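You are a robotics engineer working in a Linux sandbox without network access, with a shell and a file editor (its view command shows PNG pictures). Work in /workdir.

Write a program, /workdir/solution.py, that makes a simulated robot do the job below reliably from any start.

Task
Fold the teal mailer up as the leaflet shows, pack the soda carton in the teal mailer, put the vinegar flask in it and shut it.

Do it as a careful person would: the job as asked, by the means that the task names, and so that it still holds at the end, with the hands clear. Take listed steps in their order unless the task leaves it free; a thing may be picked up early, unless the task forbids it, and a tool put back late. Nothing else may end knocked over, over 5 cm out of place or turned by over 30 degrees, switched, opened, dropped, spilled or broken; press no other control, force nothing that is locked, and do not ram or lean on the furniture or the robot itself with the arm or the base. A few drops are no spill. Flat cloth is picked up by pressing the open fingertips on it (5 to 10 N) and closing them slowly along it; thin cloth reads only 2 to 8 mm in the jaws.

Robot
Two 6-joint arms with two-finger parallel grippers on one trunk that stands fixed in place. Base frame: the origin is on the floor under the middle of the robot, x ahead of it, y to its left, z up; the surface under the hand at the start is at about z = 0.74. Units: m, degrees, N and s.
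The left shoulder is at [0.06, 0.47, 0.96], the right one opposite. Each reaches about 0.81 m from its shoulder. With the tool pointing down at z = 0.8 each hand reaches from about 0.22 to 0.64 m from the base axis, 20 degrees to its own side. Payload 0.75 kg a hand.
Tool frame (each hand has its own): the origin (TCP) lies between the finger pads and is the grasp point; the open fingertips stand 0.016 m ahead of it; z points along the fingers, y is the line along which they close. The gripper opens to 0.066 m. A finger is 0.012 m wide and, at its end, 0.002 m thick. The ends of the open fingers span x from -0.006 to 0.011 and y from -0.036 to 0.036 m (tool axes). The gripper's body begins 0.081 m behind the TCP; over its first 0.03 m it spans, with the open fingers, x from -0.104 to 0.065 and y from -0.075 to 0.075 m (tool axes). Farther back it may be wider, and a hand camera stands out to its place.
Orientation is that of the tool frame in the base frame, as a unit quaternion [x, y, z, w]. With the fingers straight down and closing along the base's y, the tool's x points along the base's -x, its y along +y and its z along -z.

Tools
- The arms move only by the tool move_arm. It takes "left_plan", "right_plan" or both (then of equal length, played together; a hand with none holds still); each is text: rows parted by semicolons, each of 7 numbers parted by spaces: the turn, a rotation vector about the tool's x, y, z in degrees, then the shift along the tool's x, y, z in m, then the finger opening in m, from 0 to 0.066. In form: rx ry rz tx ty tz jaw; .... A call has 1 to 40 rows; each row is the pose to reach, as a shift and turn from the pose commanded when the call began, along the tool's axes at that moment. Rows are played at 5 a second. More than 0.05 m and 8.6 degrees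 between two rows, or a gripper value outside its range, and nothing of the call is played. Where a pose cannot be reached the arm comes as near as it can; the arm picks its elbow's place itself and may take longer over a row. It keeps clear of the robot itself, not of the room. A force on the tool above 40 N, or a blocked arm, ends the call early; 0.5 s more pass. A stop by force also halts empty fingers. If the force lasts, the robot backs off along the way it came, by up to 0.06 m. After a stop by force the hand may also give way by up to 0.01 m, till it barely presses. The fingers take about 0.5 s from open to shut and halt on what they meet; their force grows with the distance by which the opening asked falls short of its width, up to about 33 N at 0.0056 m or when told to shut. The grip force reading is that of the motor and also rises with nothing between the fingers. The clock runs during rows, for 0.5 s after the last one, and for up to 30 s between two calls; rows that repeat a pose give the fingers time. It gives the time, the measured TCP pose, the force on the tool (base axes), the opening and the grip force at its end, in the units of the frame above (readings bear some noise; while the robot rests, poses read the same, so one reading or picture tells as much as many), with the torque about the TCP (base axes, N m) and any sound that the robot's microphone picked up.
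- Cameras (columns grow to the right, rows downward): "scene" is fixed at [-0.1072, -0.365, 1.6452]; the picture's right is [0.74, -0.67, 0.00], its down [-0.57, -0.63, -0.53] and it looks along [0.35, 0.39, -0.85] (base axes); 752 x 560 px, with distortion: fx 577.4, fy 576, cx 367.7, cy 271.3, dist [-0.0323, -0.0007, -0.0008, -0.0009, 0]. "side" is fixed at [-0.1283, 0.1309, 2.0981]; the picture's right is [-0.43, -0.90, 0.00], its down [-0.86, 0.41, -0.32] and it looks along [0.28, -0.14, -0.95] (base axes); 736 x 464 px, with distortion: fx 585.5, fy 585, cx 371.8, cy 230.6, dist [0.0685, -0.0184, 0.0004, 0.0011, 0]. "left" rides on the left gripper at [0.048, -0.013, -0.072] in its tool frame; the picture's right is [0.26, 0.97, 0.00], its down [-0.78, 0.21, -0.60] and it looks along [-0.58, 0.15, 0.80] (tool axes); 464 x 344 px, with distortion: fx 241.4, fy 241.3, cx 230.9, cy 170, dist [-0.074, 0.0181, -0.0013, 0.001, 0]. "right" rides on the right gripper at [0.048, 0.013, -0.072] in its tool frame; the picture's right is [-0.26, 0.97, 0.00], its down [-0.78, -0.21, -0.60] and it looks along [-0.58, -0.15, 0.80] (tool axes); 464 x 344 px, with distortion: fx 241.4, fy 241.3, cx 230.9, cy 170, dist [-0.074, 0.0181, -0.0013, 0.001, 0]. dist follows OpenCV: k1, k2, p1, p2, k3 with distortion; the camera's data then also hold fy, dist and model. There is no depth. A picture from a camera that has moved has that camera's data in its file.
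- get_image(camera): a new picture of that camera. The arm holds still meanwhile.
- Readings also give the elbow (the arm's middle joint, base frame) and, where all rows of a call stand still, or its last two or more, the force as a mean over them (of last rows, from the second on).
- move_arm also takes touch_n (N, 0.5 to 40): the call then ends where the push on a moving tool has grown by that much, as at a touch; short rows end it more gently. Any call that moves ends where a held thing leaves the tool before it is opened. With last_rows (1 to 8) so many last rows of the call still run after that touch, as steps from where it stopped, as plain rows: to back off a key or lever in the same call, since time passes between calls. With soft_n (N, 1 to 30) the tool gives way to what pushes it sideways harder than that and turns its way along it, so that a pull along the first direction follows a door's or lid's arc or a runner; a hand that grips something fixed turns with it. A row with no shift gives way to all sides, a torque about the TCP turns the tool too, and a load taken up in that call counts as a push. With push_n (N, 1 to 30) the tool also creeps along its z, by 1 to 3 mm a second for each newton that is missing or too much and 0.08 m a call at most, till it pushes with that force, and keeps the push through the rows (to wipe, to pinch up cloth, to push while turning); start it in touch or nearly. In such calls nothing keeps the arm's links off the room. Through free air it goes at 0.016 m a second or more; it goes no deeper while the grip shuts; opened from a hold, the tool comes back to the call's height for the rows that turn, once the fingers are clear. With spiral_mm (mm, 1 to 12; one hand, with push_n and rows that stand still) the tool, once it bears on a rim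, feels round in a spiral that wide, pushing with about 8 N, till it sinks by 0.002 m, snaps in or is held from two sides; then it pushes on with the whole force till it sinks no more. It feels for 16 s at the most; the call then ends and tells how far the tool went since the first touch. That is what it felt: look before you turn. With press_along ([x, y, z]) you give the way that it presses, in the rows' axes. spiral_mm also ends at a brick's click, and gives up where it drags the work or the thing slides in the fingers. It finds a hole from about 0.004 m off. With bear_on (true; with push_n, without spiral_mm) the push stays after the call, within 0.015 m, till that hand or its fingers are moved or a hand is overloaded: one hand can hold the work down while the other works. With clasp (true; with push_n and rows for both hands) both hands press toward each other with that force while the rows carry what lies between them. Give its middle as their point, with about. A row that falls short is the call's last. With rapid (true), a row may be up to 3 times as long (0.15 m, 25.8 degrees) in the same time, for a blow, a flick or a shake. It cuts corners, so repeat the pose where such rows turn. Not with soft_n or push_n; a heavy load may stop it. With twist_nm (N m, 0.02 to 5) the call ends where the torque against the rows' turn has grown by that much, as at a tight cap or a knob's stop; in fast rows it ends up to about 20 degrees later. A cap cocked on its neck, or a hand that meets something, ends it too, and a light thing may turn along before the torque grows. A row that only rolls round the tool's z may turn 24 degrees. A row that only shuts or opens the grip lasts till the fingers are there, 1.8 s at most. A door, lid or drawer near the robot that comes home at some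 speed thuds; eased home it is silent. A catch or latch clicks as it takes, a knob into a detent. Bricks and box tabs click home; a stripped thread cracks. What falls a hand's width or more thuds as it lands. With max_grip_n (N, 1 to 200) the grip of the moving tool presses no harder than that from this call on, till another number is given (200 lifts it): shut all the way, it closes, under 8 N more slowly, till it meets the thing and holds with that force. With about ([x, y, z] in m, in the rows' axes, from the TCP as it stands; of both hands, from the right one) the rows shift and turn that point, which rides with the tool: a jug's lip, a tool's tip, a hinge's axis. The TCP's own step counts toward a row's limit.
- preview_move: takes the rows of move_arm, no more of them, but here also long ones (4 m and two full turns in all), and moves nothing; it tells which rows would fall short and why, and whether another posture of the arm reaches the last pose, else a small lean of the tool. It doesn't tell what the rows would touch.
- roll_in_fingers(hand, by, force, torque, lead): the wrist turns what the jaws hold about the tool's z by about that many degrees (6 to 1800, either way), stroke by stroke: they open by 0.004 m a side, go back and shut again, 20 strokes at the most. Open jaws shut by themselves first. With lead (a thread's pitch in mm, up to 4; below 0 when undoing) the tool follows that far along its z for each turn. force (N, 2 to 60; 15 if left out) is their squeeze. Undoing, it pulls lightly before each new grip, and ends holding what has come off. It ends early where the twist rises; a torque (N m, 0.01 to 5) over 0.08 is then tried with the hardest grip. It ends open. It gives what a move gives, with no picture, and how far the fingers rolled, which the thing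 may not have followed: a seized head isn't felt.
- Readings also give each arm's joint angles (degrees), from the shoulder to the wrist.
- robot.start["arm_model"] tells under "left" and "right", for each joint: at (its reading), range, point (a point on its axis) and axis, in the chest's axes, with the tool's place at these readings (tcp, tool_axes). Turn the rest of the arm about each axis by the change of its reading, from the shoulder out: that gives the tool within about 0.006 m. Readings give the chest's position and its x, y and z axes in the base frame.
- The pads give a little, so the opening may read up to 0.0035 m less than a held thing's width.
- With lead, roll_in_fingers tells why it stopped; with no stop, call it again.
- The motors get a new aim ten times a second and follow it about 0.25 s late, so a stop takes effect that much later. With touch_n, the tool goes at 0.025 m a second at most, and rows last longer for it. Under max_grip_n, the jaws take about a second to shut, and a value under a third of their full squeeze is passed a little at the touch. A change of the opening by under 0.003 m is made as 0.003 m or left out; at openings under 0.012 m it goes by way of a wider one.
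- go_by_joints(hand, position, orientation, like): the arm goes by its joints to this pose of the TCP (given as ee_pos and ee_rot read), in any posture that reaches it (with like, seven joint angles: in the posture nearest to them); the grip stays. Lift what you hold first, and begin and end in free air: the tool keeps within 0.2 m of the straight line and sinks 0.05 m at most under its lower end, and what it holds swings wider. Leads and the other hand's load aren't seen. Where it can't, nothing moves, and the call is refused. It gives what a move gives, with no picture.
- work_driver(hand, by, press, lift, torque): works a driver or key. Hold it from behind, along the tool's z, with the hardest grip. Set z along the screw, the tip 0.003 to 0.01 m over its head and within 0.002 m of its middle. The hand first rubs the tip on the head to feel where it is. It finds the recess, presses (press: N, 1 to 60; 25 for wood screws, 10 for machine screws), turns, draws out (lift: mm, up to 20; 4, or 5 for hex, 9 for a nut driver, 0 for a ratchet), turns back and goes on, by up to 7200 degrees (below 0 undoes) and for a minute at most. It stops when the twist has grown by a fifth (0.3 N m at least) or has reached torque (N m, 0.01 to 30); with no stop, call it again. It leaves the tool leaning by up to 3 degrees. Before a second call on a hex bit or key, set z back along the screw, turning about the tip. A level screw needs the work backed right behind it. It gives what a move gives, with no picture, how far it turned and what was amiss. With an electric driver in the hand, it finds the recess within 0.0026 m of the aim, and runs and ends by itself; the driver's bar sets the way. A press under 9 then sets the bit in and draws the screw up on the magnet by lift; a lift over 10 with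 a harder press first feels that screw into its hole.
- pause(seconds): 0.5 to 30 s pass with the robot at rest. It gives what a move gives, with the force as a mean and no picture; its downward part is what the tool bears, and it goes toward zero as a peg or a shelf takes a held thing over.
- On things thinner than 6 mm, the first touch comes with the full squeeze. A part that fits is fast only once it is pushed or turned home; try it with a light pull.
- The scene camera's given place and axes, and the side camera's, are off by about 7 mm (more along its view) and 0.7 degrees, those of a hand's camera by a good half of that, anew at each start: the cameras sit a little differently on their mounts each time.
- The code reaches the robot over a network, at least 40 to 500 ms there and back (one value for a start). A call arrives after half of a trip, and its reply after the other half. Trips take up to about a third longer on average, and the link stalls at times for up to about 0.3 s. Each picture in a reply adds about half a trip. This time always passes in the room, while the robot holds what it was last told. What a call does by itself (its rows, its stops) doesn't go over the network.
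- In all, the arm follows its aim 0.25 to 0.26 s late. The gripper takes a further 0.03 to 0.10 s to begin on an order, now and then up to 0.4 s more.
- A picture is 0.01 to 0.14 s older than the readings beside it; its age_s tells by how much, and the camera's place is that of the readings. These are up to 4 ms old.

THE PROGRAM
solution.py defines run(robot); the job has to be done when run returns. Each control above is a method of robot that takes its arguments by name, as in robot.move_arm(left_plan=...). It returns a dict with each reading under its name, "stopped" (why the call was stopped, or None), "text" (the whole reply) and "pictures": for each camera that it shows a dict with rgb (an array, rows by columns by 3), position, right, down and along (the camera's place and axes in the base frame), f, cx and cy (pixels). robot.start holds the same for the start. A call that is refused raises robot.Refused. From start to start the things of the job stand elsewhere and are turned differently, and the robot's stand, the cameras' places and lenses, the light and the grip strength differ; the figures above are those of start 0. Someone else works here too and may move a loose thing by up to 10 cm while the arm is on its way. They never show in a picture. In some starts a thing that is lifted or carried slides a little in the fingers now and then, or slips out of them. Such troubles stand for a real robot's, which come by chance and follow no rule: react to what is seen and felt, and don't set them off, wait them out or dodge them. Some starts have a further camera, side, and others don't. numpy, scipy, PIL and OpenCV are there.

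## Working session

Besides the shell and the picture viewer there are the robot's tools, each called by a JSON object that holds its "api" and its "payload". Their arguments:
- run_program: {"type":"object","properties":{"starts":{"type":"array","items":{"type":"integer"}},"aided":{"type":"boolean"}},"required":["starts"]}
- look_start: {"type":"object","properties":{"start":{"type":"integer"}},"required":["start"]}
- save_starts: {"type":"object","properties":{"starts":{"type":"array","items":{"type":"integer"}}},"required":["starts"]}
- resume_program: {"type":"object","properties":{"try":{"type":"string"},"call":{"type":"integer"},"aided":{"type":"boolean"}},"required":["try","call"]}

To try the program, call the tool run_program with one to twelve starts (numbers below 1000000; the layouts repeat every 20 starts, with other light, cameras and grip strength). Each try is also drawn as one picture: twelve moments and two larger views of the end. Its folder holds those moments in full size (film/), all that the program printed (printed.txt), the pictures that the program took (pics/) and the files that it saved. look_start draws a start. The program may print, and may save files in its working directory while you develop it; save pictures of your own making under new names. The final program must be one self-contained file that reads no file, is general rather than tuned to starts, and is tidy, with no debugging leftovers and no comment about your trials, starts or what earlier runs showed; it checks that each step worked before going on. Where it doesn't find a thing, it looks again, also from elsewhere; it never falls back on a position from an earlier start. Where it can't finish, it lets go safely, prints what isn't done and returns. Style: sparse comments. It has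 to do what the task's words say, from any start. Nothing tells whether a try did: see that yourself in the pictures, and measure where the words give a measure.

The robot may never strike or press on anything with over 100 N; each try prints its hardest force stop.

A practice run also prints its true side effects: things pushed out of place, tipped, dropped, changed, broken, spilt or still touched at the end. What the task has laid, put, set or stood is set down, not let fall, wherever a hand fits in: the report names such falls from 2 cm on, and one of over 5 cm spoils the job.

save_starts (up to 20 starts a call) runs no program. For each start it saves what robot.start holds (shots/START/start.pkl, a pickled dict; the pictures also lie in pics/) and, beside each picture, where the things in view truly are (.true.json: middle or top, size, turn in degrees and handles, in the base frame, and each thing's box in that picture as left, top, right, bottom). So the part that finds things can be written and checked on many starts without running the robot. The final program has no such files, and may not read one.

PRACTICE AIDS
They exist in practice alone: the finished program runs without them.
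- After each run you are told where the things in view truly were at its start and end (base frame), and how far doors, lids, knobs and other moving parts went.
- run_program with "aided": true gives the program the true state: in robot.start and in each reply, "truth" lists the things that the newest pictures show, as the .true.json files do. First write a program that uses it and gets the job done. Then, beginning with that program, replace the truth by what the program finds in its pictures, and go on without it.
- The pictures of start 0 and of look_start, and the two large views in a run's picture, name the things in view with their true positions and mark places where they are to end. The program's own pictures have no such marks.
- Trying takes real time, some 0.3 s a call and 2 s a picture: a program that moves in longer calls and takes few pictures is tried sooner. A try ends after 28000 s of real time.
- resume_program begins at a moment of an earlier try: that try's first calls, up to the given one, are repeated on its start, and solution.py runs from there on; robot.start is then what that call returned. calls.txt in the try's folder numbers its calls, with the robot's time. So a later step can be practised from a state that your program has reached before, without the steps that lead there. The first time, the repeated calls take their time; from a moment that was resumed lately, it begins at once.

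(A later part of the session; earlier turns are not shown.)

View /tmp/a.png

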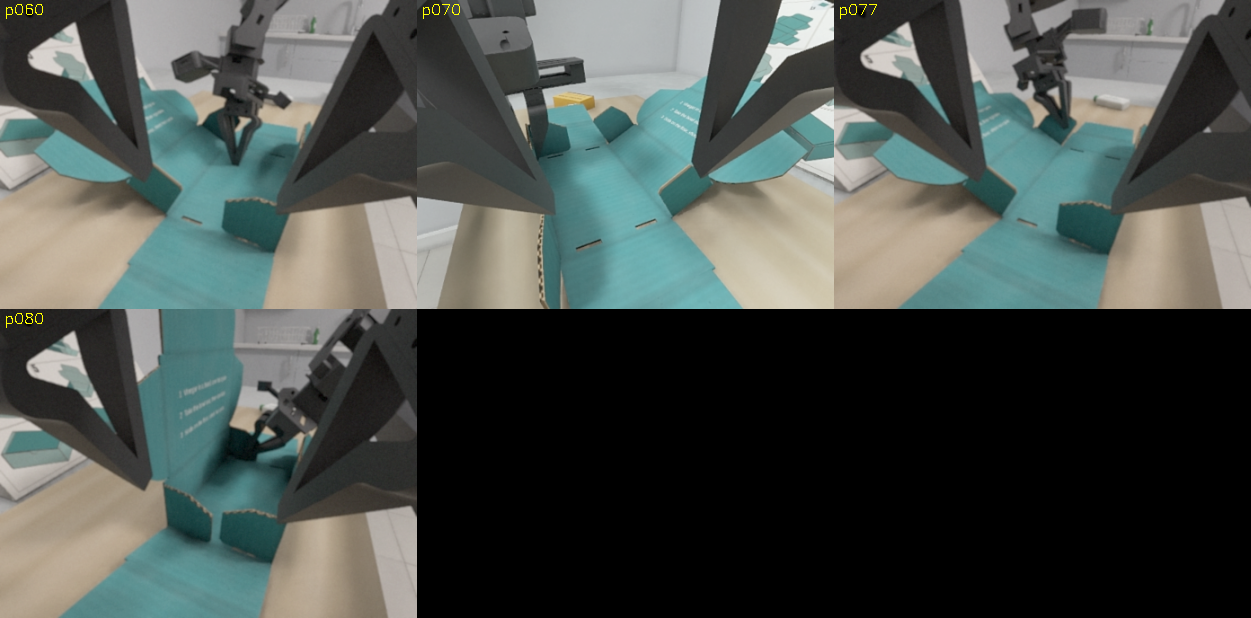

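```bash
cd /workdir; ls; ls dev; ls runs
```

```text
dev
pics
runs
shots
solution.py
start0
cal6.pkl
calfit.py
calmodel.py
check.py
devlib.py
dry.py
e1.py
e10.py
e11.py
e12.py
e13.py
e14.py
e15.py
e2.py
e3.py
e4.py
e5.py
e6.py
e7.py
e8.py
e9.py
fric.py
kin_check.py
lib0.py
log.sh
mk.sh
model.py
mont.py
motion.py
outline0.py
steps.py
stiff.py
stiff2.py
vis0.py
002_start1
003_start1
004_start1
005_start9
006_start9
007_start9
008_start9
009_start9
010_start9
011_start9
012_start9
013_start9
014_start9
015_start9
016_start9
017_start9
018_start9
019_start9
020_start9
021_start9
022_start9
023_start9
024_start9
025_start9
026_start9
027_start9
028_start9
029_start9
```

```bash
cd /workdir; cat dev/motion.py; cat dev/model.py
```

```text
import math

import cv2
import numpy as np
from scipy.ndimage import map_coordinates
from scipy.optimize import least_squares
from scipy.spatial.transform import Rotation

X, Y, Z = np.eye(3)
SIDES = {'left': 1, 'right': -1}
OPEN = 0.066
TIP = np.array([0.0025, 0.0, 0.016])
LINKS = np.array([[0, 0, 0], [0, 0, 0], [0.0596, 0, 0.3], [0, 0, 0.2], [0, 0, 0.1], [0, 0, 0.1998]])
LIMITS = np.radians([[-175, 175], [-104, 70], [13, 178], [-175, 175], [-105, 126], [-175, 175]])
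STIFFNESS = np.array([72.0, 230.0, 220.0, 55.0, 110.0, 10.0])
FRICTION = np.radians([0.25, 0.22, 0.20, 0.08, 0.08, 0.28])
FRICTION_PER_LOAD = np.radians([0.0, 0.068, 0.07, 0.0, 0.0, 0.0])
SAG_PER_LOAD = np.radians([0.0, 0.15, 0.14, 1.3, 0.5, 0.0])


def unit(v):
    v = np.asarray(v, float)
    return v / np.linalg.norm(v)


def mm(*values):
    return np.array(values, float) / 1000


def polar(radius, degrees):
    return radius * math.cos(math.radians(degrees)), radius * math.sin(math.radians(degrees))


def rotvec(v):
    return cv2.Rodrigues(np.asarray(v, float))[0]


def turn(axis, degrees):
    return rotvec(unit(axis) * math.radians(degrees))


def vector_of(R):
    return Rotation.from_matrix(R).as_rotvec()


def frame(z, y):
    """Tool axes with the fingers along z, closing as nearly as may be along y."""
    z = unit(z)
    y = unit(y - z * np.dot(y, z))
    return np.column_stack([np.cross(y, z), y, z])


def upright(facing, lean=(0, 0)):
    """Tool axes with the fingers down and the camera at that bearing, then with the wrist leant toward x and y."""
    return rotvec(np.radians([-lean[1], lean[0], 0.0])) @ turn(Z, facing) @ np.diag([1.0, -1.0, -1.0])


def forward(side, q):
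    """TCP, tool axes, joint points and joint axes at the joint angles q."""
    R, p = np.eye(3), np.array([0.06, 0.47 * side, 0.96])
    points, axes = [], []
    for link, axis, angle in zip(LINKS, (-side * Z, Y, Y, -side * Z, Y, -side * Z), q):
        p = p + R @ link
        points.append(p)
        axes.append(R @ axis)
        R = R @ rotvec(axis * angle)
    return p, R, np.array(points), np.array(axes)


def inverse(side, p, R):
    """Joint angles for a tool pose, or None if it is too far away."""
    w = p - LINKS[5, 2] * R[:, 2] - [0.06, 0.47 * side, 0.96]
    upper, fore, crook = math.hypot(0.0596, 0.3), 0.3, math.atan2(0.0596, 0.3)
    cosine = (w @ w - upper ** 2 - fore ** 2) / (2 * upper * fore)
    if abs(cosine) > 1:
        return None
    bend, yaw = math.acos(cosine), math.atan2(w[1], w[0])
    shoulder = (math.atan2(math.hypot(w[0], w[1]), w[2]) - crook
                - math.atan2(fore * math.sin(bend), upper + fore * cosine))
    M = (rotvec(Z * yaw) @ rotvec(Y * (shoulder + bend + crook))).T @ R
    return np.array([-side * yaw, shoulder, bend + crook, -side * math.atan2(M[1, 2], M[0, 2]),
                     math.acos(np.clip(M[2, 2], -1, 1)), -side * math.atan2(M[2, 1], -M[2, 0])])


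def torques(side, q, point, force):
    _, _, points, axes = forward(side, q)
    return np.einsum('ij,ij->i', axes, np.cross(point - points, force))


def own_weight(side, q):
    p, R, points, _ = forward(side, q)
    masses = (0.81, points[2], 2), (0.56, points[4], 3), (0.84, p + R @ mm(-15, 0, -90), 6)
    return sum(torques(side, q, at, -9.81 * mass * Z) * (np.arange(6) < joints) for mass, at, joints in masses)


class Failed(Exception):
    pass


class Aim:
    """Where a hand is meant to be: the point midway between its fingertips, its axes, opening and push."""

    def __init__(self, p, R, jaw=0.0, force=(0, 0, 0)):
        self.p, self.R, self.jaw, self.force = np.array(p, float), R, jaw, np.array(force, float)

    def but(self, **changes):
        return Aim(**{**vars(self), **changes})

    def shifted(self, by):
        return self.but(p=self.p + by, force=(0, 0, 0))

    def toward(self, other, part):
        mix = lambda a, b: a + (b - a) * part
        R = self.R @ rotvec(vector_of(self.R.T @ other.R) * part)
        return Aim(mix(self.p, other.p), R, mix(self.jaw, other.jaw), mix(self.force, other.force))


class Arm:
    """One arm, with its joints' zero errors, sag and friction allowed for."""

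    def __init__(self, name, reading):
        self.name, self.side = name, SIDES[name]
        self.zero, self.trim, self.drag = np.zeros((3, 6))
        self.read(reading)
        self.adopt()

    def read(self, reading):
        self.read_p = np.array(reading[self.name + '_ee_pos'])
        self.read_R = Rotation.from_quat(reading[self.name + '_ee_rot']).as_matrix()
        self.q = np.radians(np.delete(reading[self.name + '_joint angles'], 2))
        self.width = reading[self.name + '_gripper_width']

    def adopt(self):
        self.wanted = self.q.copy()
        self.commanded = self.q - SAG_PER_LOAD * own_weight(self.side, self.q)
        self.sense = np.zeros(6)
        self.aim = Aim(*self.tip(), self.width)

    def learn(self):
        """At rest in free air, what the joints fall short by corrects the allowance for sag and friction."""
        short = 0.3 * np.clip(self.wanted - self.q, -0.01, 0.01)
        self.trim = np.clip(self.trim + short, -0.02, 0.02)
        self.drag = np.clip(self.drag + 0.5 * short * self.sense, -FRICTION, 0.006)

    def tip(self):
        p, R = forward(self.side, self.q + self.zero)[:2]
        return p + R @ TIP, R

    def joints_for(self, aim):
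        q = inverse(self.side, aim.p - aim.R @ TIP, aim.R)
        return None if q is None else q - self.zero

    def swing(self, start, end):
        """Aims from start to end with every joint turning evenly, so that the wrist never winds up."""
        a, b = self.joints_for(start), self.joints_for(end)
        if a is None or b is None:
            raise Failed(f'the {self.name} hand cannot reach {end.p.round(3)}')
        way = []
        for part in np.linspace(0, 1, 2 + int(np.abs(b - a).max() / 0.35))[1:]:
            p, R = forward(self.side, a + (b - a) * part + self.zero)[:2]
            way.append(start.toward(end, part).but(R=R))
        return way

    def over(self, aim, height):
        """A way to the aim that crosses at the given height."""
        up, across = (a.shifted(Z * max(0.0, height - a.p[2])) for a in (self.aim, aim))
        return [up, *self.swing(up, across), aim]

    def rows(self, aims):
        p0, R0 = forward(self.side, self.commanded)[:2]
        rows = []
        for aim in aims:
            q = self.joints_for(aim)
            if q is None:
                raise Failed(f'the {self.name} hand cannot reach {aim.p.round(3)}')
            self.sense = np.clip(self.sense + (q - self.wanted) / math.radians(0.15), -1, 1)
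            weight, push = own_weight(self.side, q), torques(self.side, q, aim.p, aim.force)
            friction = FRICTION + self.drag + FRICTION_PER_LOAD * np.abs(weight - push)
            self.wanted, self.aim = q, aim
            self.commanded = q + self.trim - SAG_PER_LOAD * weight + friction * self.sense + push / STIFFNESS
            if np.any(self.commanded < LIMITS[:, 0] + 0.01) or np.any(self.commanded > LIMITS[:, 1] - 0.01):
                raise Failed(f'the {self.name} hand cannot reach {aim.p.round(3)} {np.degrees(self.commanded).round()}')
            p, R = forward(self.side, self.commanded)[:2]
            row = [*np.degrees(vector_of(R0.T @ R)), *(R0.T @ (p - p0)), min(max(aim.jaw, 0.0), OPEN)]
            rows.append(' '.join(f'{value:.5f}' for value in row))
        return '; '.join(rows)


class Rig:
    def __init__(self, robot):
        self.robot = robot
        self.arms = {name: Arm(name, robot.start) for name in SIDES}
        self.left, self.right = self.arms['left'], self.arms['right']
        self.reply = robot.start

    def take(self, reply):
        self.reply = reply
        for arm in self.arms.values():
            arm.read(reply)

    def wait(self, seconds):
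        self.take(self.robot.pause(seconds=seconds))

    def move(self, ways, speed=0.15, spin=35.0, **options):
        """Plays each arm's list of aims; both arms reach their n-th aims together."""
        ways = {arm: [arm.aim] + list(way) for arm, way in ways.items()}
        legs = max(len(way) for way in ways.values())
        plans = {arm: [] for arm in ways}
        for k in range(1, legs):
            ends = {arm: (way[min(k - 1, len(way) - 1)], way[min(k, len(way) - 1)]) for arm, way in ways.items()}
            count = max(1, *(math.ceil(5 * max(np.linalg.norm(b.p - a.p) / speed,
                                               math.degrees(np.linalg.norm(vector_of(a.R.T @ b.R))) / spin,
                                               np.linalg.norm(b.force - a.force) / 15.0) - 1e-6)
                             for a, b in ends.values()))
            for arm, (a, b) in ends.items():
                plans[arm] += [a.toward(b, (i + 1) / count) for i in range(count)]
        for first in range(0, len(next(iter(plans.values()))), 40):
            rows = {arm.name + '_plan': arm.rows(plan[first:first + 40]) for arm, plan in plans.items()}
            self.take(self.robot.move_arm(**rows, **options))
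            why = self.reply['stopped'] or next((key for key in self.reply if 'out of reach' in key), None)
            if why:
                raise Failed(f'a move ended early: {why}')


def mirrored(half):
    return half + [(x, -y) for x, y in half[::-1]]


def blank():
    """The mailer's panels in mm, as it lies flat: parent, a point of the crease, its axis and the outline."""
    panels = {
        'base': (None, (56.5, 0), Y, mirrored([(-56.5, 93), (56.5, 93)])),
        'front': ('base', (-56.5, 0), Y, mirrored([(-104.5, 1), (-107.5, 7.5), (-115, 10.5), (-115, 91.5), (-56.5, 91.5)])),
        'back': ('base', (56.5, 0), -Y, mirrored([(56.5, 91.5), (115, 91.5)])),
        'lid': ('back', (115, 0), -Y, mirrored([(115, 84), (225.5, 84)])),
        'tuck': ('lid', (225.5, 0), -Y, mirrored([(225.5, 78.5), (255, 78.5), (270, 73), (278, 58)])),
    }
    sides = {
        'front ear': ('front', 90, [(-59, 90), (-112.5, 90), (-111, 118), (-98, 143), (-62, 143), (-59, 139)]),
        'back ear': ('back', 90, [(59, 90), (59, 139), (62, 143), (98, 143), (111, 118), (112.5, 90)]),
        'wing': ('lid', 82, [(117, 82), (120, 96), (128, 109), (145, 123), (162, 133), (200, 133), (218, 82)]),
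        'outer': ('base', 93, [(-57.5, 93), (-57.5, 152), (57.5, 152), (57.5, 93)]),
        'top': ('outer', 152, [(-54, 152), (-54, 159), (54, 159), (54, 152)]),
        'inner': ('top', 159, [(-54, 159), (-50, 216), (50, 216), (54, 159)]),
    }
    for side in (1, -1):
        for name, (parent, y, outline) in sides.items():
            panels[name, side] = ((parent, side) if parent in sides else parent, (0, side * y), side * X,
                                  [(x, side * y) for x, y in outline[::side]])
    return {name: (parent, mm(*point, 0), axis, np.array([mm(x, y, 0) for x, y in outline]))
            for name, (parent, point, axis, outline) in panels.items()}


CARD = 0.003
PANELS = blank()


class Mailer:
    """Where the mailer lies and how far each crease is folded, in degrees."""

    def __init__(self, p, yaw=0.0):
        self.p, self.yaw = np.array(p, float), yaw
        self.angles = dict.fromkeys(PANELS, 0.0)

    @property
    def R(self):
        return turn(Z, self.yaw)

    def at(self, x, y, z):
        """A place given in mm from the middle of the base's underside."""
        return self.p + self.R @ mm(x, y, z)

    def frames(self):
        frames = {}
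        for name, (parent, point, axis, _) in PANELS.items():
            R, p = frames[parent] if parent else (self.R, self.p + Z * CARD / 2)
            fold = turn(axis, self.angles[name])
            frames[name] = R @ fold, p + R @ (point - fold @ point)
        return frames

    def aim(self, place, facing, lean=(0, 0), jaw=0.0, force=(0, 0, 0)):
        """A hand pose in the mailer's axes: the camera's side faces that bearing, the wrist leans by so many degrees."""
        return Aim(self.at(*place), self.R @ upright(facing, lean), jaw / 1000, self.R @ np.array(force, float))

    def folded(self, angles):
        other = Mailer(self.p, self.yaw)
        other.angles = {**self.angles, **angles}
        return other

    def carried(self, aim, panel, other):
        """The aim of a hand that holds the panel, once the mailer has become the other."""
        (R0, p0), (R1, p1) = self.frames()[panel], other.frames()[panel]
        return aim.but(p=p1 + R1 @ R0.T @ (aim.p - p0), R=R1 @ R0.T @ aim.R)
```

```bash
cd /workdir; cat dev/steps.py; cat dev/e14.py; cat dev/e15.py; cat dev/devlib.py; cat dev/mk.sh; cat dev/log.sh
```

```text
class Folder:
    """The hand movements that fold the mailer. Places are in mm, given for the left hand and mirrored for the right."""

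    def __init__(self, rig, box):
        self.rig, self.box = rig, box

    def aim(self, arm, place, facing, lean=(0, 0), jaw=0.0, force=(0, 0, 0)):
        mirror = np.array([1, arm.side, 1])
        return self.box.aim(mirror * place, arm.side * facing, mirror[:2] * lean, jaw, mirror * force)

    def go(self, arm, *aims, **options):
        self.rig.move({arm: aims}, **options)

    def reach(self, arm, aim, height=80):
        self.go(arm, *arm.over(aim, self.box.at(0, 0, height)[2]))
        arm.learn()

    def let_go(self, arm, jaw=0.0, back=40):
        loose = arm.aim.shifted(0)
        self.go(arm, loose, loose.but(jaw=jaw / 1000), loose.but(jaw=jaw / 1000), speed=0.05)
        self.go(arm, arm.aim.shifted(-loose.R[:, 2] * back / 1000), speed=0.08)
        arm.learn()

    def pin(self, arm, x, y, lean=(0, 30), facing=180):
        down = self.aim(arm, (x, y, 3), facing, lean)
        self.reach(arm, down.shifted(mm(0, 0, 15)))
        self.go(arm, down, down.but(force=-18 * Z), speed=0.03)

    def pry(self, arm, crease, bearing, radius, upto, jaw=45, aside=0):
        """Presses a pad against a flat flap's edge and lifts it by friction, so that the crease takes a set."""
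        out = np.array([*polar(1, bearing), 0])

        def aim(degrees, push=0.0, press=0.0, gap=0.0):
            along, against = (np.column_stack([out, Z]) @ polar(1, part * degrees) for part in (1, 0.7))
            pad = self.aim(arm, [*crease, 0] + along * radius + out * gap, 270 - bearing, 8 * out[:2] + [0, aside], jaw,
                           -push * against - press * Z)
            return pad.but(p=pad.p + pad.R[:, 1] * np.sign(pad.R[2, 1]) * pad.jaw / 2)

        self.reach(arm, aim(0, gap=9).shifted(mm(0, 0, 15)))
        self.go(arm, aim(0, gap=9), aim(0, 0, 2, gap=9), aim(0, 0, 2), aim(0, 8.5, 2), aim(0, 8.5, 2), speed=0.03)
        self.go(arm, *(aim(degrees, 7) for degrees in np.linspace(10, upto, 5)), speed=0.035)
        self.go(arm, aim(upto), aim(upto, gap=12).shifted(mm(0, 0, 20)), speed=0.06)

    def back_ear(self, arm):
        self.pry(arm, (78, 90), 90, 53, 65)

        def aim(degrees, radius):
            y, z = polar(radius, degrees)
            return self.aim(arm, (82, 90 + y, 1.5 + z), 180, (0, 30))

        self.go(arm, aim(55, 85), aim(30, 75), aim(3, 62), *(aim(degrees, 38) for degrees in np.linspace(6, 164, 9)), speed=0.06)
        self.box.angles['back ear', arm.side] = 94
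        self.go(arm, aim(135, 40), aim(100, 42), aim(60, 50), aim(55, 80), speed=0.08)

    def crank(self, arm, panel, angles, place=None):
        """Brings the mailer to these crease angles, and squarely to the place, by the panel that the hand holds."""
        box, way = self.box, []
        start = box.folded({})
        for part in np.linspace(0, 1, 2 + int(max(abs(angles[key] - start.angles[key]) for key in angles) / 12))[1:]:
            box.angles.update({key: start.angles[key] * (1 - part) + angles[key] * part for key in angles})
            if place is not None:
                ahead = min(1.0, 1.3 * part)
                box.p, box.yaw = start.p + (place - start.p) * ahead, start.yaw * (1 - ahead)
            way.append(start.carried(arm.aim, panel, box))
        self.go(arm, *way, speed=0.06)

    def take_back(self, arm):
        ear, box = ('back ear', arm.side), self.box
        square = box.folded({ear: 90, 'back': 0})
        grip = square.carried(self.aim(arm, (82, 90, 24), 180, (18, 0), 30), ear, box)
        self.reach(arm, grip.shifted(-grip.R[:, 2] * 0.045))
        self.go(arm, grip, speed=0.06)
        self.go(arm, grip.but(jaw=0))

    def take_front(self, arm):
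        upright = self.box.folded({'base': 0, 'front': 90})
        tilt = self.box.angles['base'] - 8
        held = self.box.folded({'base': tilt, 'back': tilt, 'front': 60 - tilt})
        grip = upright.carried(self.aim(arm, (-56.5, 45, 31.5), 90, jaw=66), 'front', held)
        self.reach(arm, grip.shifted(-grip.R[:, 2] * 0.05), 130)
        self.go(arm, grip, speed=0.06)
        self.box.angles.update(held.angles)
        self.go(arm, grip.but(jaw=0.03), grip.but(jaw=0.015), grip.but(jaw=0), grip.but(jaw=0))

    def front_wall(self, arm):
        def aim(degrees, radius, push=0.0):
            x, z = polar(1, degrees)
            return self.aim(arm, (-56.5 - radius * x, 64, 1.5 + radius * z), 15, (-4, 13), 0, (push * z, 0, push * x))

        self.reach(arm, aim(50, 85))
        self.go(arm, aim(30, 58), aim(45, 47), aim(70, 44), aim(95, 44, 3), speed=0.05)
        self.box.angles['front'] = 145
        self.go(arm, aim(120, 45, 5), aim(138, 46, 9), speed=0.05)
        self.rig.wait(8)
        self.box.angles['front'] = 87
        self.go(arm, aim(110, 50), aim(60, 55), aim(60, 80), speed=0.08)

    def front_ear(self, arm):
        """One finger stays outside the wall while the other sweeps the ear round, till both squeeze it flat."""
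        def aim(degrees, jaw, z=30):
            x, y = np.array([-61, 64]) + polar(jaw / 2, degrees)
            return self.aim(arm, (x, y, z), 90 + degrees, (-degrees / 25, 22), jaw)

        self.reach(arm, aim(95, 66).shifted(self.box.R @ mm(-25, 0, 0)))
        self.go(arm, aim(90, 66), aim(70, 64), aim(50, 55), speed=0.05)
        self.go(arm, aim(30, 46), aim(12, 36), aim(0, 28), speed=0.05)
        self.box.angles['front ear', arm.side] = 168
        self.go(arm, aim(0, 18), aim(0, 9), aim(0, 9), speed=0.05)
        self.box.angles['front ear', arm.side] = 90
        self.go(arm, aim(0, 28), aim(25, 46), aim(45, 62), aim(45, 62, 75), speed=0.06)

    def hold_front(self, arm):
        upright = self.box.folded({'front': 90})
        grip = upright.carried(self.aim(arm, (-56.5, 45, 28), 90, jaw=30), 'front', self.box)
        self.reach(arm, grip.shifted(-grip.R[:, 2] * 0.045))
        self.go(arm, grip, speed=0.06)
        self.go(arm, grip.but(jaw=0))

    def heel_over(self, arm):
        """Tips the mailer onto a side flap and back, which breaks that flap's crease and leaves it raised."""
        level, crease = arm.aim, self.box.at(0, 93 * arm.side, 1.5)

        def aim(degrees):
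            R = turn(self.box.R[:, 0], -arm.side * degrees)
            return level.but(p=crease + R @ (level.p - crease), R=R @ level.R, force=-2 * Z)

        self.go(arm, *map(aim, (10, 21, 32, 43)), speed=0.06)
        self.go(arm, *map(aim, (32, 21, 10)), level, speed=0.06)
        self.box.angles['outer', arm.side] = 16

    def hold_back(self, arm):
        ear, box = ('back ear', arm.side), self.box
        held = box.folded({ear: 90, 'back': 87})
        last = self.aim(arm, (26, 90, 16), 0, (-30, 0))
        first = box.folded({ear: 80})
        grip = held.carried(last, ear, first)
        self.reach(arm, grip.but(jaw=0.04).shifted(-grip.R[:, 2] * 0.05))
        self.go(arm, grip.but(jaw=0.04), speed=0.06)
        box.angles.update(first.angles)
        self.go(arm, grip)

    def side_wall(self, arm):
        def aim(y, z, lean, facing=0, jaw=0.0):
            """The inner fingertip's place."""
            across, down = polar(jaw / 2, lean)
            return self.aim(arm, (-12, y + across, z - down), facing, (-4, lean), jaw)

        s = arm.side
        def expect(*a):
            self.box.angles.update(zip([('outer', s), ('top', s), ('inner', s)], a))
        def arc(radius, degrees, lean, facing):
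            y, z = polar(radius, degrees)
            return aim(93 + y, 1.5 + z, lean, facing)

        self.reach(arm, aim(228, 12, 35, 75))
        self.go(arm, aim(212, 9, 38, 75), speed=0.06)
        expect(50, 5, 5)
        self.go(arm, arc(112, 12, 38, 72), arc(105, 26, 38, 65), arc(102, 42, 35, 50), speed=0.05)
        expect(88, 8, 8)
        self.go(arm, arc(100, 60, 30, 30), arc(100, 78, 22, 12), arc(98, 96, 15, 0), speed=0.05)
        expect(90, 70, 8)
        self.go(arm, aim(70, 91, 15, 0, 15), aim(61, 79, 15, 0, 50), aim(58, 64, 15, 0, 54), speed=0.04)
        expect(90, 70, 85)
        self.go(arm, aim(61, 48, 12, 0, 43), aim(64, 35, 8, 0, 35), aim(68, 22, 3, 0, 30), aim(70, 12, 0, 0, 27), speed=0.04)
        expect(90, 90, 90)
        self.go(arm, aim(76, 12, 0, 0, 19), aim(84, 12, 0, 0, 11), aim(87, 12, 0, 0, 5), aim(87, 12, 0, 0, 5), speed=0.04)
RESUME = None
def experiment(rig, spy):
    B, A, box = rig.left, rig.right, spy.box
    f = Folder(rig, box)
    def look(*arms):
        for a in arms: spy.get_image(camera=getattr(a, 'name', a))
        spy.sync()
    def view(arm):
        f.reach(arm, f.aim(arm, (-20, 150, 110), 100, (-10, 20), 66), 100); look(arm)
    ear = 'back ear', A.side
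    f.pin(A, 42, 15); look(B)
    f.back_ear(B); f.let_go(A); view(A)
    f.pin(B, 42, 15); look(A)
    f.back_ear(A); f.let_go(B); view(B)
    f.take_back(A)
    f.crank(A, ear, {'back': 80}, np.array([0.365, -0.02, 0.749]))
    f.crank(A, ear, {'back': 31}, np.array([0.34, -0.02, 0.749]))
    f.crank(A, ear, {'base': 31})
    f.take_front(B)
    f.let_go(A, 30, 55)
    f.reach(A, f.aim(A, (0, 170, 140), 100, (-5, 20), 66), 100)
    f.crank(B, 'front', {'base': 0, 'front': 90, 'back': 31}, np.array([0.365, 0, 0.749]))
    f.crank(B, 'front', {'front': 120})
    f.crank(B, 'front', {'front': 75})
    f.let_go(B, 40, 45); look(A)
    f.pin(A, 22, 32, (0, 21)); look(B)
    f.front_wall(B); spy.sync()
    f.front_ear(B); view(B)
    f.hold_front(B); f.let_go(A, 0, 80); f.reach(A, f.aim(A, (0, 300, 130), 100, (0, 10), 66))
    f.heel_over(B); view(A)
    f.hold_back(A)
    f.let_go(B, 30, 45); view(B)
    f.crank(A, ear, {'back': 92, ear: 90})
    f.go(A, A.aim.but(force=-12 * Z)); look(B)
    go = f.go
    def go2(arm, *a, **k):
        for x in a: go(arm, x, **k)
    f.reach = lambda arm, aim, h=80: go(arm, *arm.over(aim, box.at(0, 0, h)[2]))
    f.go = go2
    f.side_wall(B)
    f.go = go
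    f.let_go(B, 30, 70); view(B)
RESUME = (28, 52)
def experiment(rig, spy):
    B, A, box = rig.left, rig.right, spy.box
    f = Folder(rig, box)
    def look(*arms):
        for a in arms: spy.get_image(camera=getattr(a, 'name', a))
        spy.sync()
    def view(arm):
        f.reach(arm, f.aim(arm, (-20, 150, 110), 100, (-10, 20), 66), 100); look(arm)
    ear = 'back ear', A.side
    f.go(B, B.aim.shifted(mm(-10, 0, 25))); spy.sync()
    f.front_ear(B); view(B)
    f.hold_front(B); f.let_go(A, 0, 80); f.reach(A, f.aim(A, (0, 300, 130), 100, (0, 10), 66))
    f.heel_over(B); view(A)
    f.hold_back(A)
    f.let_go(B, 30, 45); view(B)
    f.crank(A, ear, {'back': 92, ear: 90})
    f.go(A, A.aim.but(force=-12 * Z)); look(B)
    go = f.go
    def go2(arm, *a, **k):
        for x in a: go(arm, x, **k)
    f.reach = lambda arm, aim, h=80: go(arm, *arm.over(aim, box.at(0, 0, h)[2]))
    f.go = go2
    f.side_wall(B)
    f.go = go
    f.let_go(B, 30, 70); view(B)

# ---------------- dev only
import pickle, re, os, glob, traceback
np.set_printoptions(precision=1, suppress=True, linewidth=200)
_LOG = []
def print(*a, **k):
    if not _LOG: _LOG.append(open('log.txt', 'w'))
    _LOG[0].write(' '.join(str(x) for x in a) + '\n'); _LOG[0].flush()
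def short(n):
    return ''.join(w[0] for w in n.replace('teal mailer ', '').split()).upper() if n != 'teal mailer lid' else 'LID'
KEYS = {'teal mailer': ('base', (0, 0)), 'teal mailer front wall': ('front', (-56.5, 0)), 'teal mailer back wall': ('back', (56.5, 0)), 'teal mailer lid': ('lid', (115, 0)), 'teal mailer tuck flap': ('tuck', (225.5, 0))}
for _n, _s in SIDES.items():
    for _a, _b, _x, _y in [('front ear', 'front ear', -87, 90), ('back ear', 'back ear', 87, 90), ('lid wing', 'wing', 169, 82), ('outer wall', 'outer', 0, 93), ('wall top', 'top', 0, 152), ('inner wall', 'inner', 0, 159)]:
        KEYS[f'teal mailer {_n} {_a}'] = ((_b, _s), (_x, _y * _s))
class Spy:
    def __init__(self, robot):
        self.robot = robot; self.n = 0; self.rig = None; self.hist = []; self.truth = {}; self.k = 0
        self.Refused = getattr(robot, 'Refused', KeyError)
        self.start = robot.start; self.fake = getattr(robot, 'fake', 0) == 1
        self.true = Mailer([0.34, 0, 0.749]); self.box = Mailer([0.34, 0, 0.749])
        self.note(self.start); self.sync()
    def sync(self):
        if self.fake and self.n: return self.box
        self.box.p, self.box.yaw, self.box.angles = self.true.p.copy(), self.true.yaw, dict(self.true.angles)
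        return self.box
    def note(self, r):
        T = r.get('truth') or []
        for t in T:
            self.truth[t['name']] = t
            if t['name'] in KEYS and 'now' in t: self.true.angles[KEYS[t['name']][0]] = t['now']
        T = [t for t in T if t['name'] in KEYS]
        if len(T) < 3: return
        b = self.true
        def res(x):
            b.p[:2], b.yaw = x[:2], x[2]; F = b.frames()
            return np.ravel([(F[KEYS[t['name']][0]][0] @ mm(*KEYS[t['name']][1], 0) + F[KEYS[t['name']][0]][1] - t.get('pivot', t['centre']))[:2] for t in T]) * 1000
        res(least_squares(res, [*b.p[:2], b.yaw], loss='soft_l1', x_scale=[.001, .001, 1]).x)
    def tline(self, r):
        now = {short(t['name']): '%d' % t['now'] for t in r.get('truth') or [] if 'now' in t}
        for t in r.get('truth') or []:
            if t['name'] == 'teal mailer': now['tilt'] = '%d/%d' % (t['tilt'], round(t['centre'][2] * 1000) - 750)
            if 'mailer' not in t['name'] and 'centre' in t: now[t['name'].split()[-1]] = '%s/%d/%d' % (','.join('%d' % round(v * 1000) for v in t['centre']), t.get('yaw', 0), t.get('tilt', 0))
        now['box'] = '%.0f,%.0f,%.1f' % (*(self.true.p[:2] * 1000), round(self.true.yaw * 2) / 2)
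        out = ' '.join(f'{k} {v}' for k, v in now.items() if self.shown.get(k, '0') != v); self.shown.update(now)
        return out
    shown = {}
    def __getattr__(self, name):
        def call(**kw):
            r = getattr(self.robot, name)(**kw); self.n += 1; self.note(r)
            if name == 'get_image':
                self.k += 1
                if r: pickle.dump(dict(r, last={k: v for k, v in self.rig.reply.items() if k != 'pictures'}, state=self.state()), open('p%03d.pkl' % self.n, 'wb'))
                print(self.n, 'pic', kw['camera'], self.tline(r))
            elif 'time' in r:
                for a in self.rig.arms.values():
                    a.read(r)
                    if a.name + '_plan' in kw or kw.get('hand') == a.name:
                        p, R = a.tip()
                        f = lambda v: ','.join('%.0f' % x for x in v).replace('-0', '0')
                        print(self.n, a.name[0], f((a.aim.p - self.box.p) @ self.box.R * 1000), 'e', f((p - a.aim.p) * 1000), 'F', f(r[a.name + '_wrist_force']), 'w %.1f' % (a.width * 1000), '|', self.tline(r))
                for k, v in r.items():
                    if not re.match('(left|right)(_| joints)|chest|truth|pictures|text|time', k) and v is not None: print('   !!', k, ':', v)
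            self.hist.append((self.n, name, {k: v for k, v in r.items() if k != 'pictures'}, pickle.dumps(self.state())))
            return r
        return call
    origin = np.zeros(3)
    def state(self):
        plain = lambda v: ('Aim', vars(v)) if isinstance(v, Aim) else v
        return dict(arms={n: {k: plain(v) for k, v in vars(a).items()} for n, a in self.rig.arms.items()}, truth=self.truth, box=vars(self.box), true=vars(self.true), reply={k: v for k, v in self.rig.reply.items() if k != 'pictures'})
    def restore(self, run, call):
        H = pickle.load(open(glob.glob('/workdir/runs/%03d_*/hist.pkl' % run)[0], 'rb'))
        n, _, r, st = [h for h in H if h[0] == call][0]; st = pickle.loads(st)
        self.n = call; self.truth = st['truth']
        if 'box' in st: vars(self.box).update(st['box']); vars(self.true).update(st['true'])
        if 'time' not in self.start: self.start = st['reply']
        self.rig = Rig(self)
        for n, d in st['arms'].items():
            for k, v in d.items(): setattr(self.rig.arms[n], k, Aim(**v[1]) if isinstance(v, tuple) and v[0] == 'Aim' else v)
        return self.rig
ZERO9 = {'right': [-1.42, -0.06, -0.34, 3.26, 1.74, 3.0], 'left': [-0.17, -0.67, 0.28, 0.92, 0.14, -0.53]}
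def run(robot):
    spy = Spy(robot)
    try:
        if RESUME: rig = spy.restore(*RESUME)
        else:
            rig = spy.rig = Rig(spy)
            for n, z in ZERO9.items(): rig.arms[n].zero = np.radians(z); rig.arms[n].adopt()
        experiment(rig, spy)
    except Exception:
        print(traceback.format_exc())
        if spy.fake: raise
    pickle.dump(spy.hist, open('hist.pkl', 'wb'))
cd /workdir; cat dev/motion.py dev/model.py dev/steps.py dev/devlib.py dev/$1.py > solution.py; python3 dev/dry.py ${2:-9} 2>&1 | grep -v "${ALL:-^[0-9]* . f[+-]-[a-zA-Z ]* -\?[0-9]\(; . f[+-]-[a-zA-Z ]* -\?[0-9]\)*$}" | tail -${3:-40}
cd /workdir; cut -c1-${2:-130} $(ls -d runs/${1:-*}_* | tail -1)/log.txt | grep -v '| $' | grep -v 'pic [a-z]* $'
```

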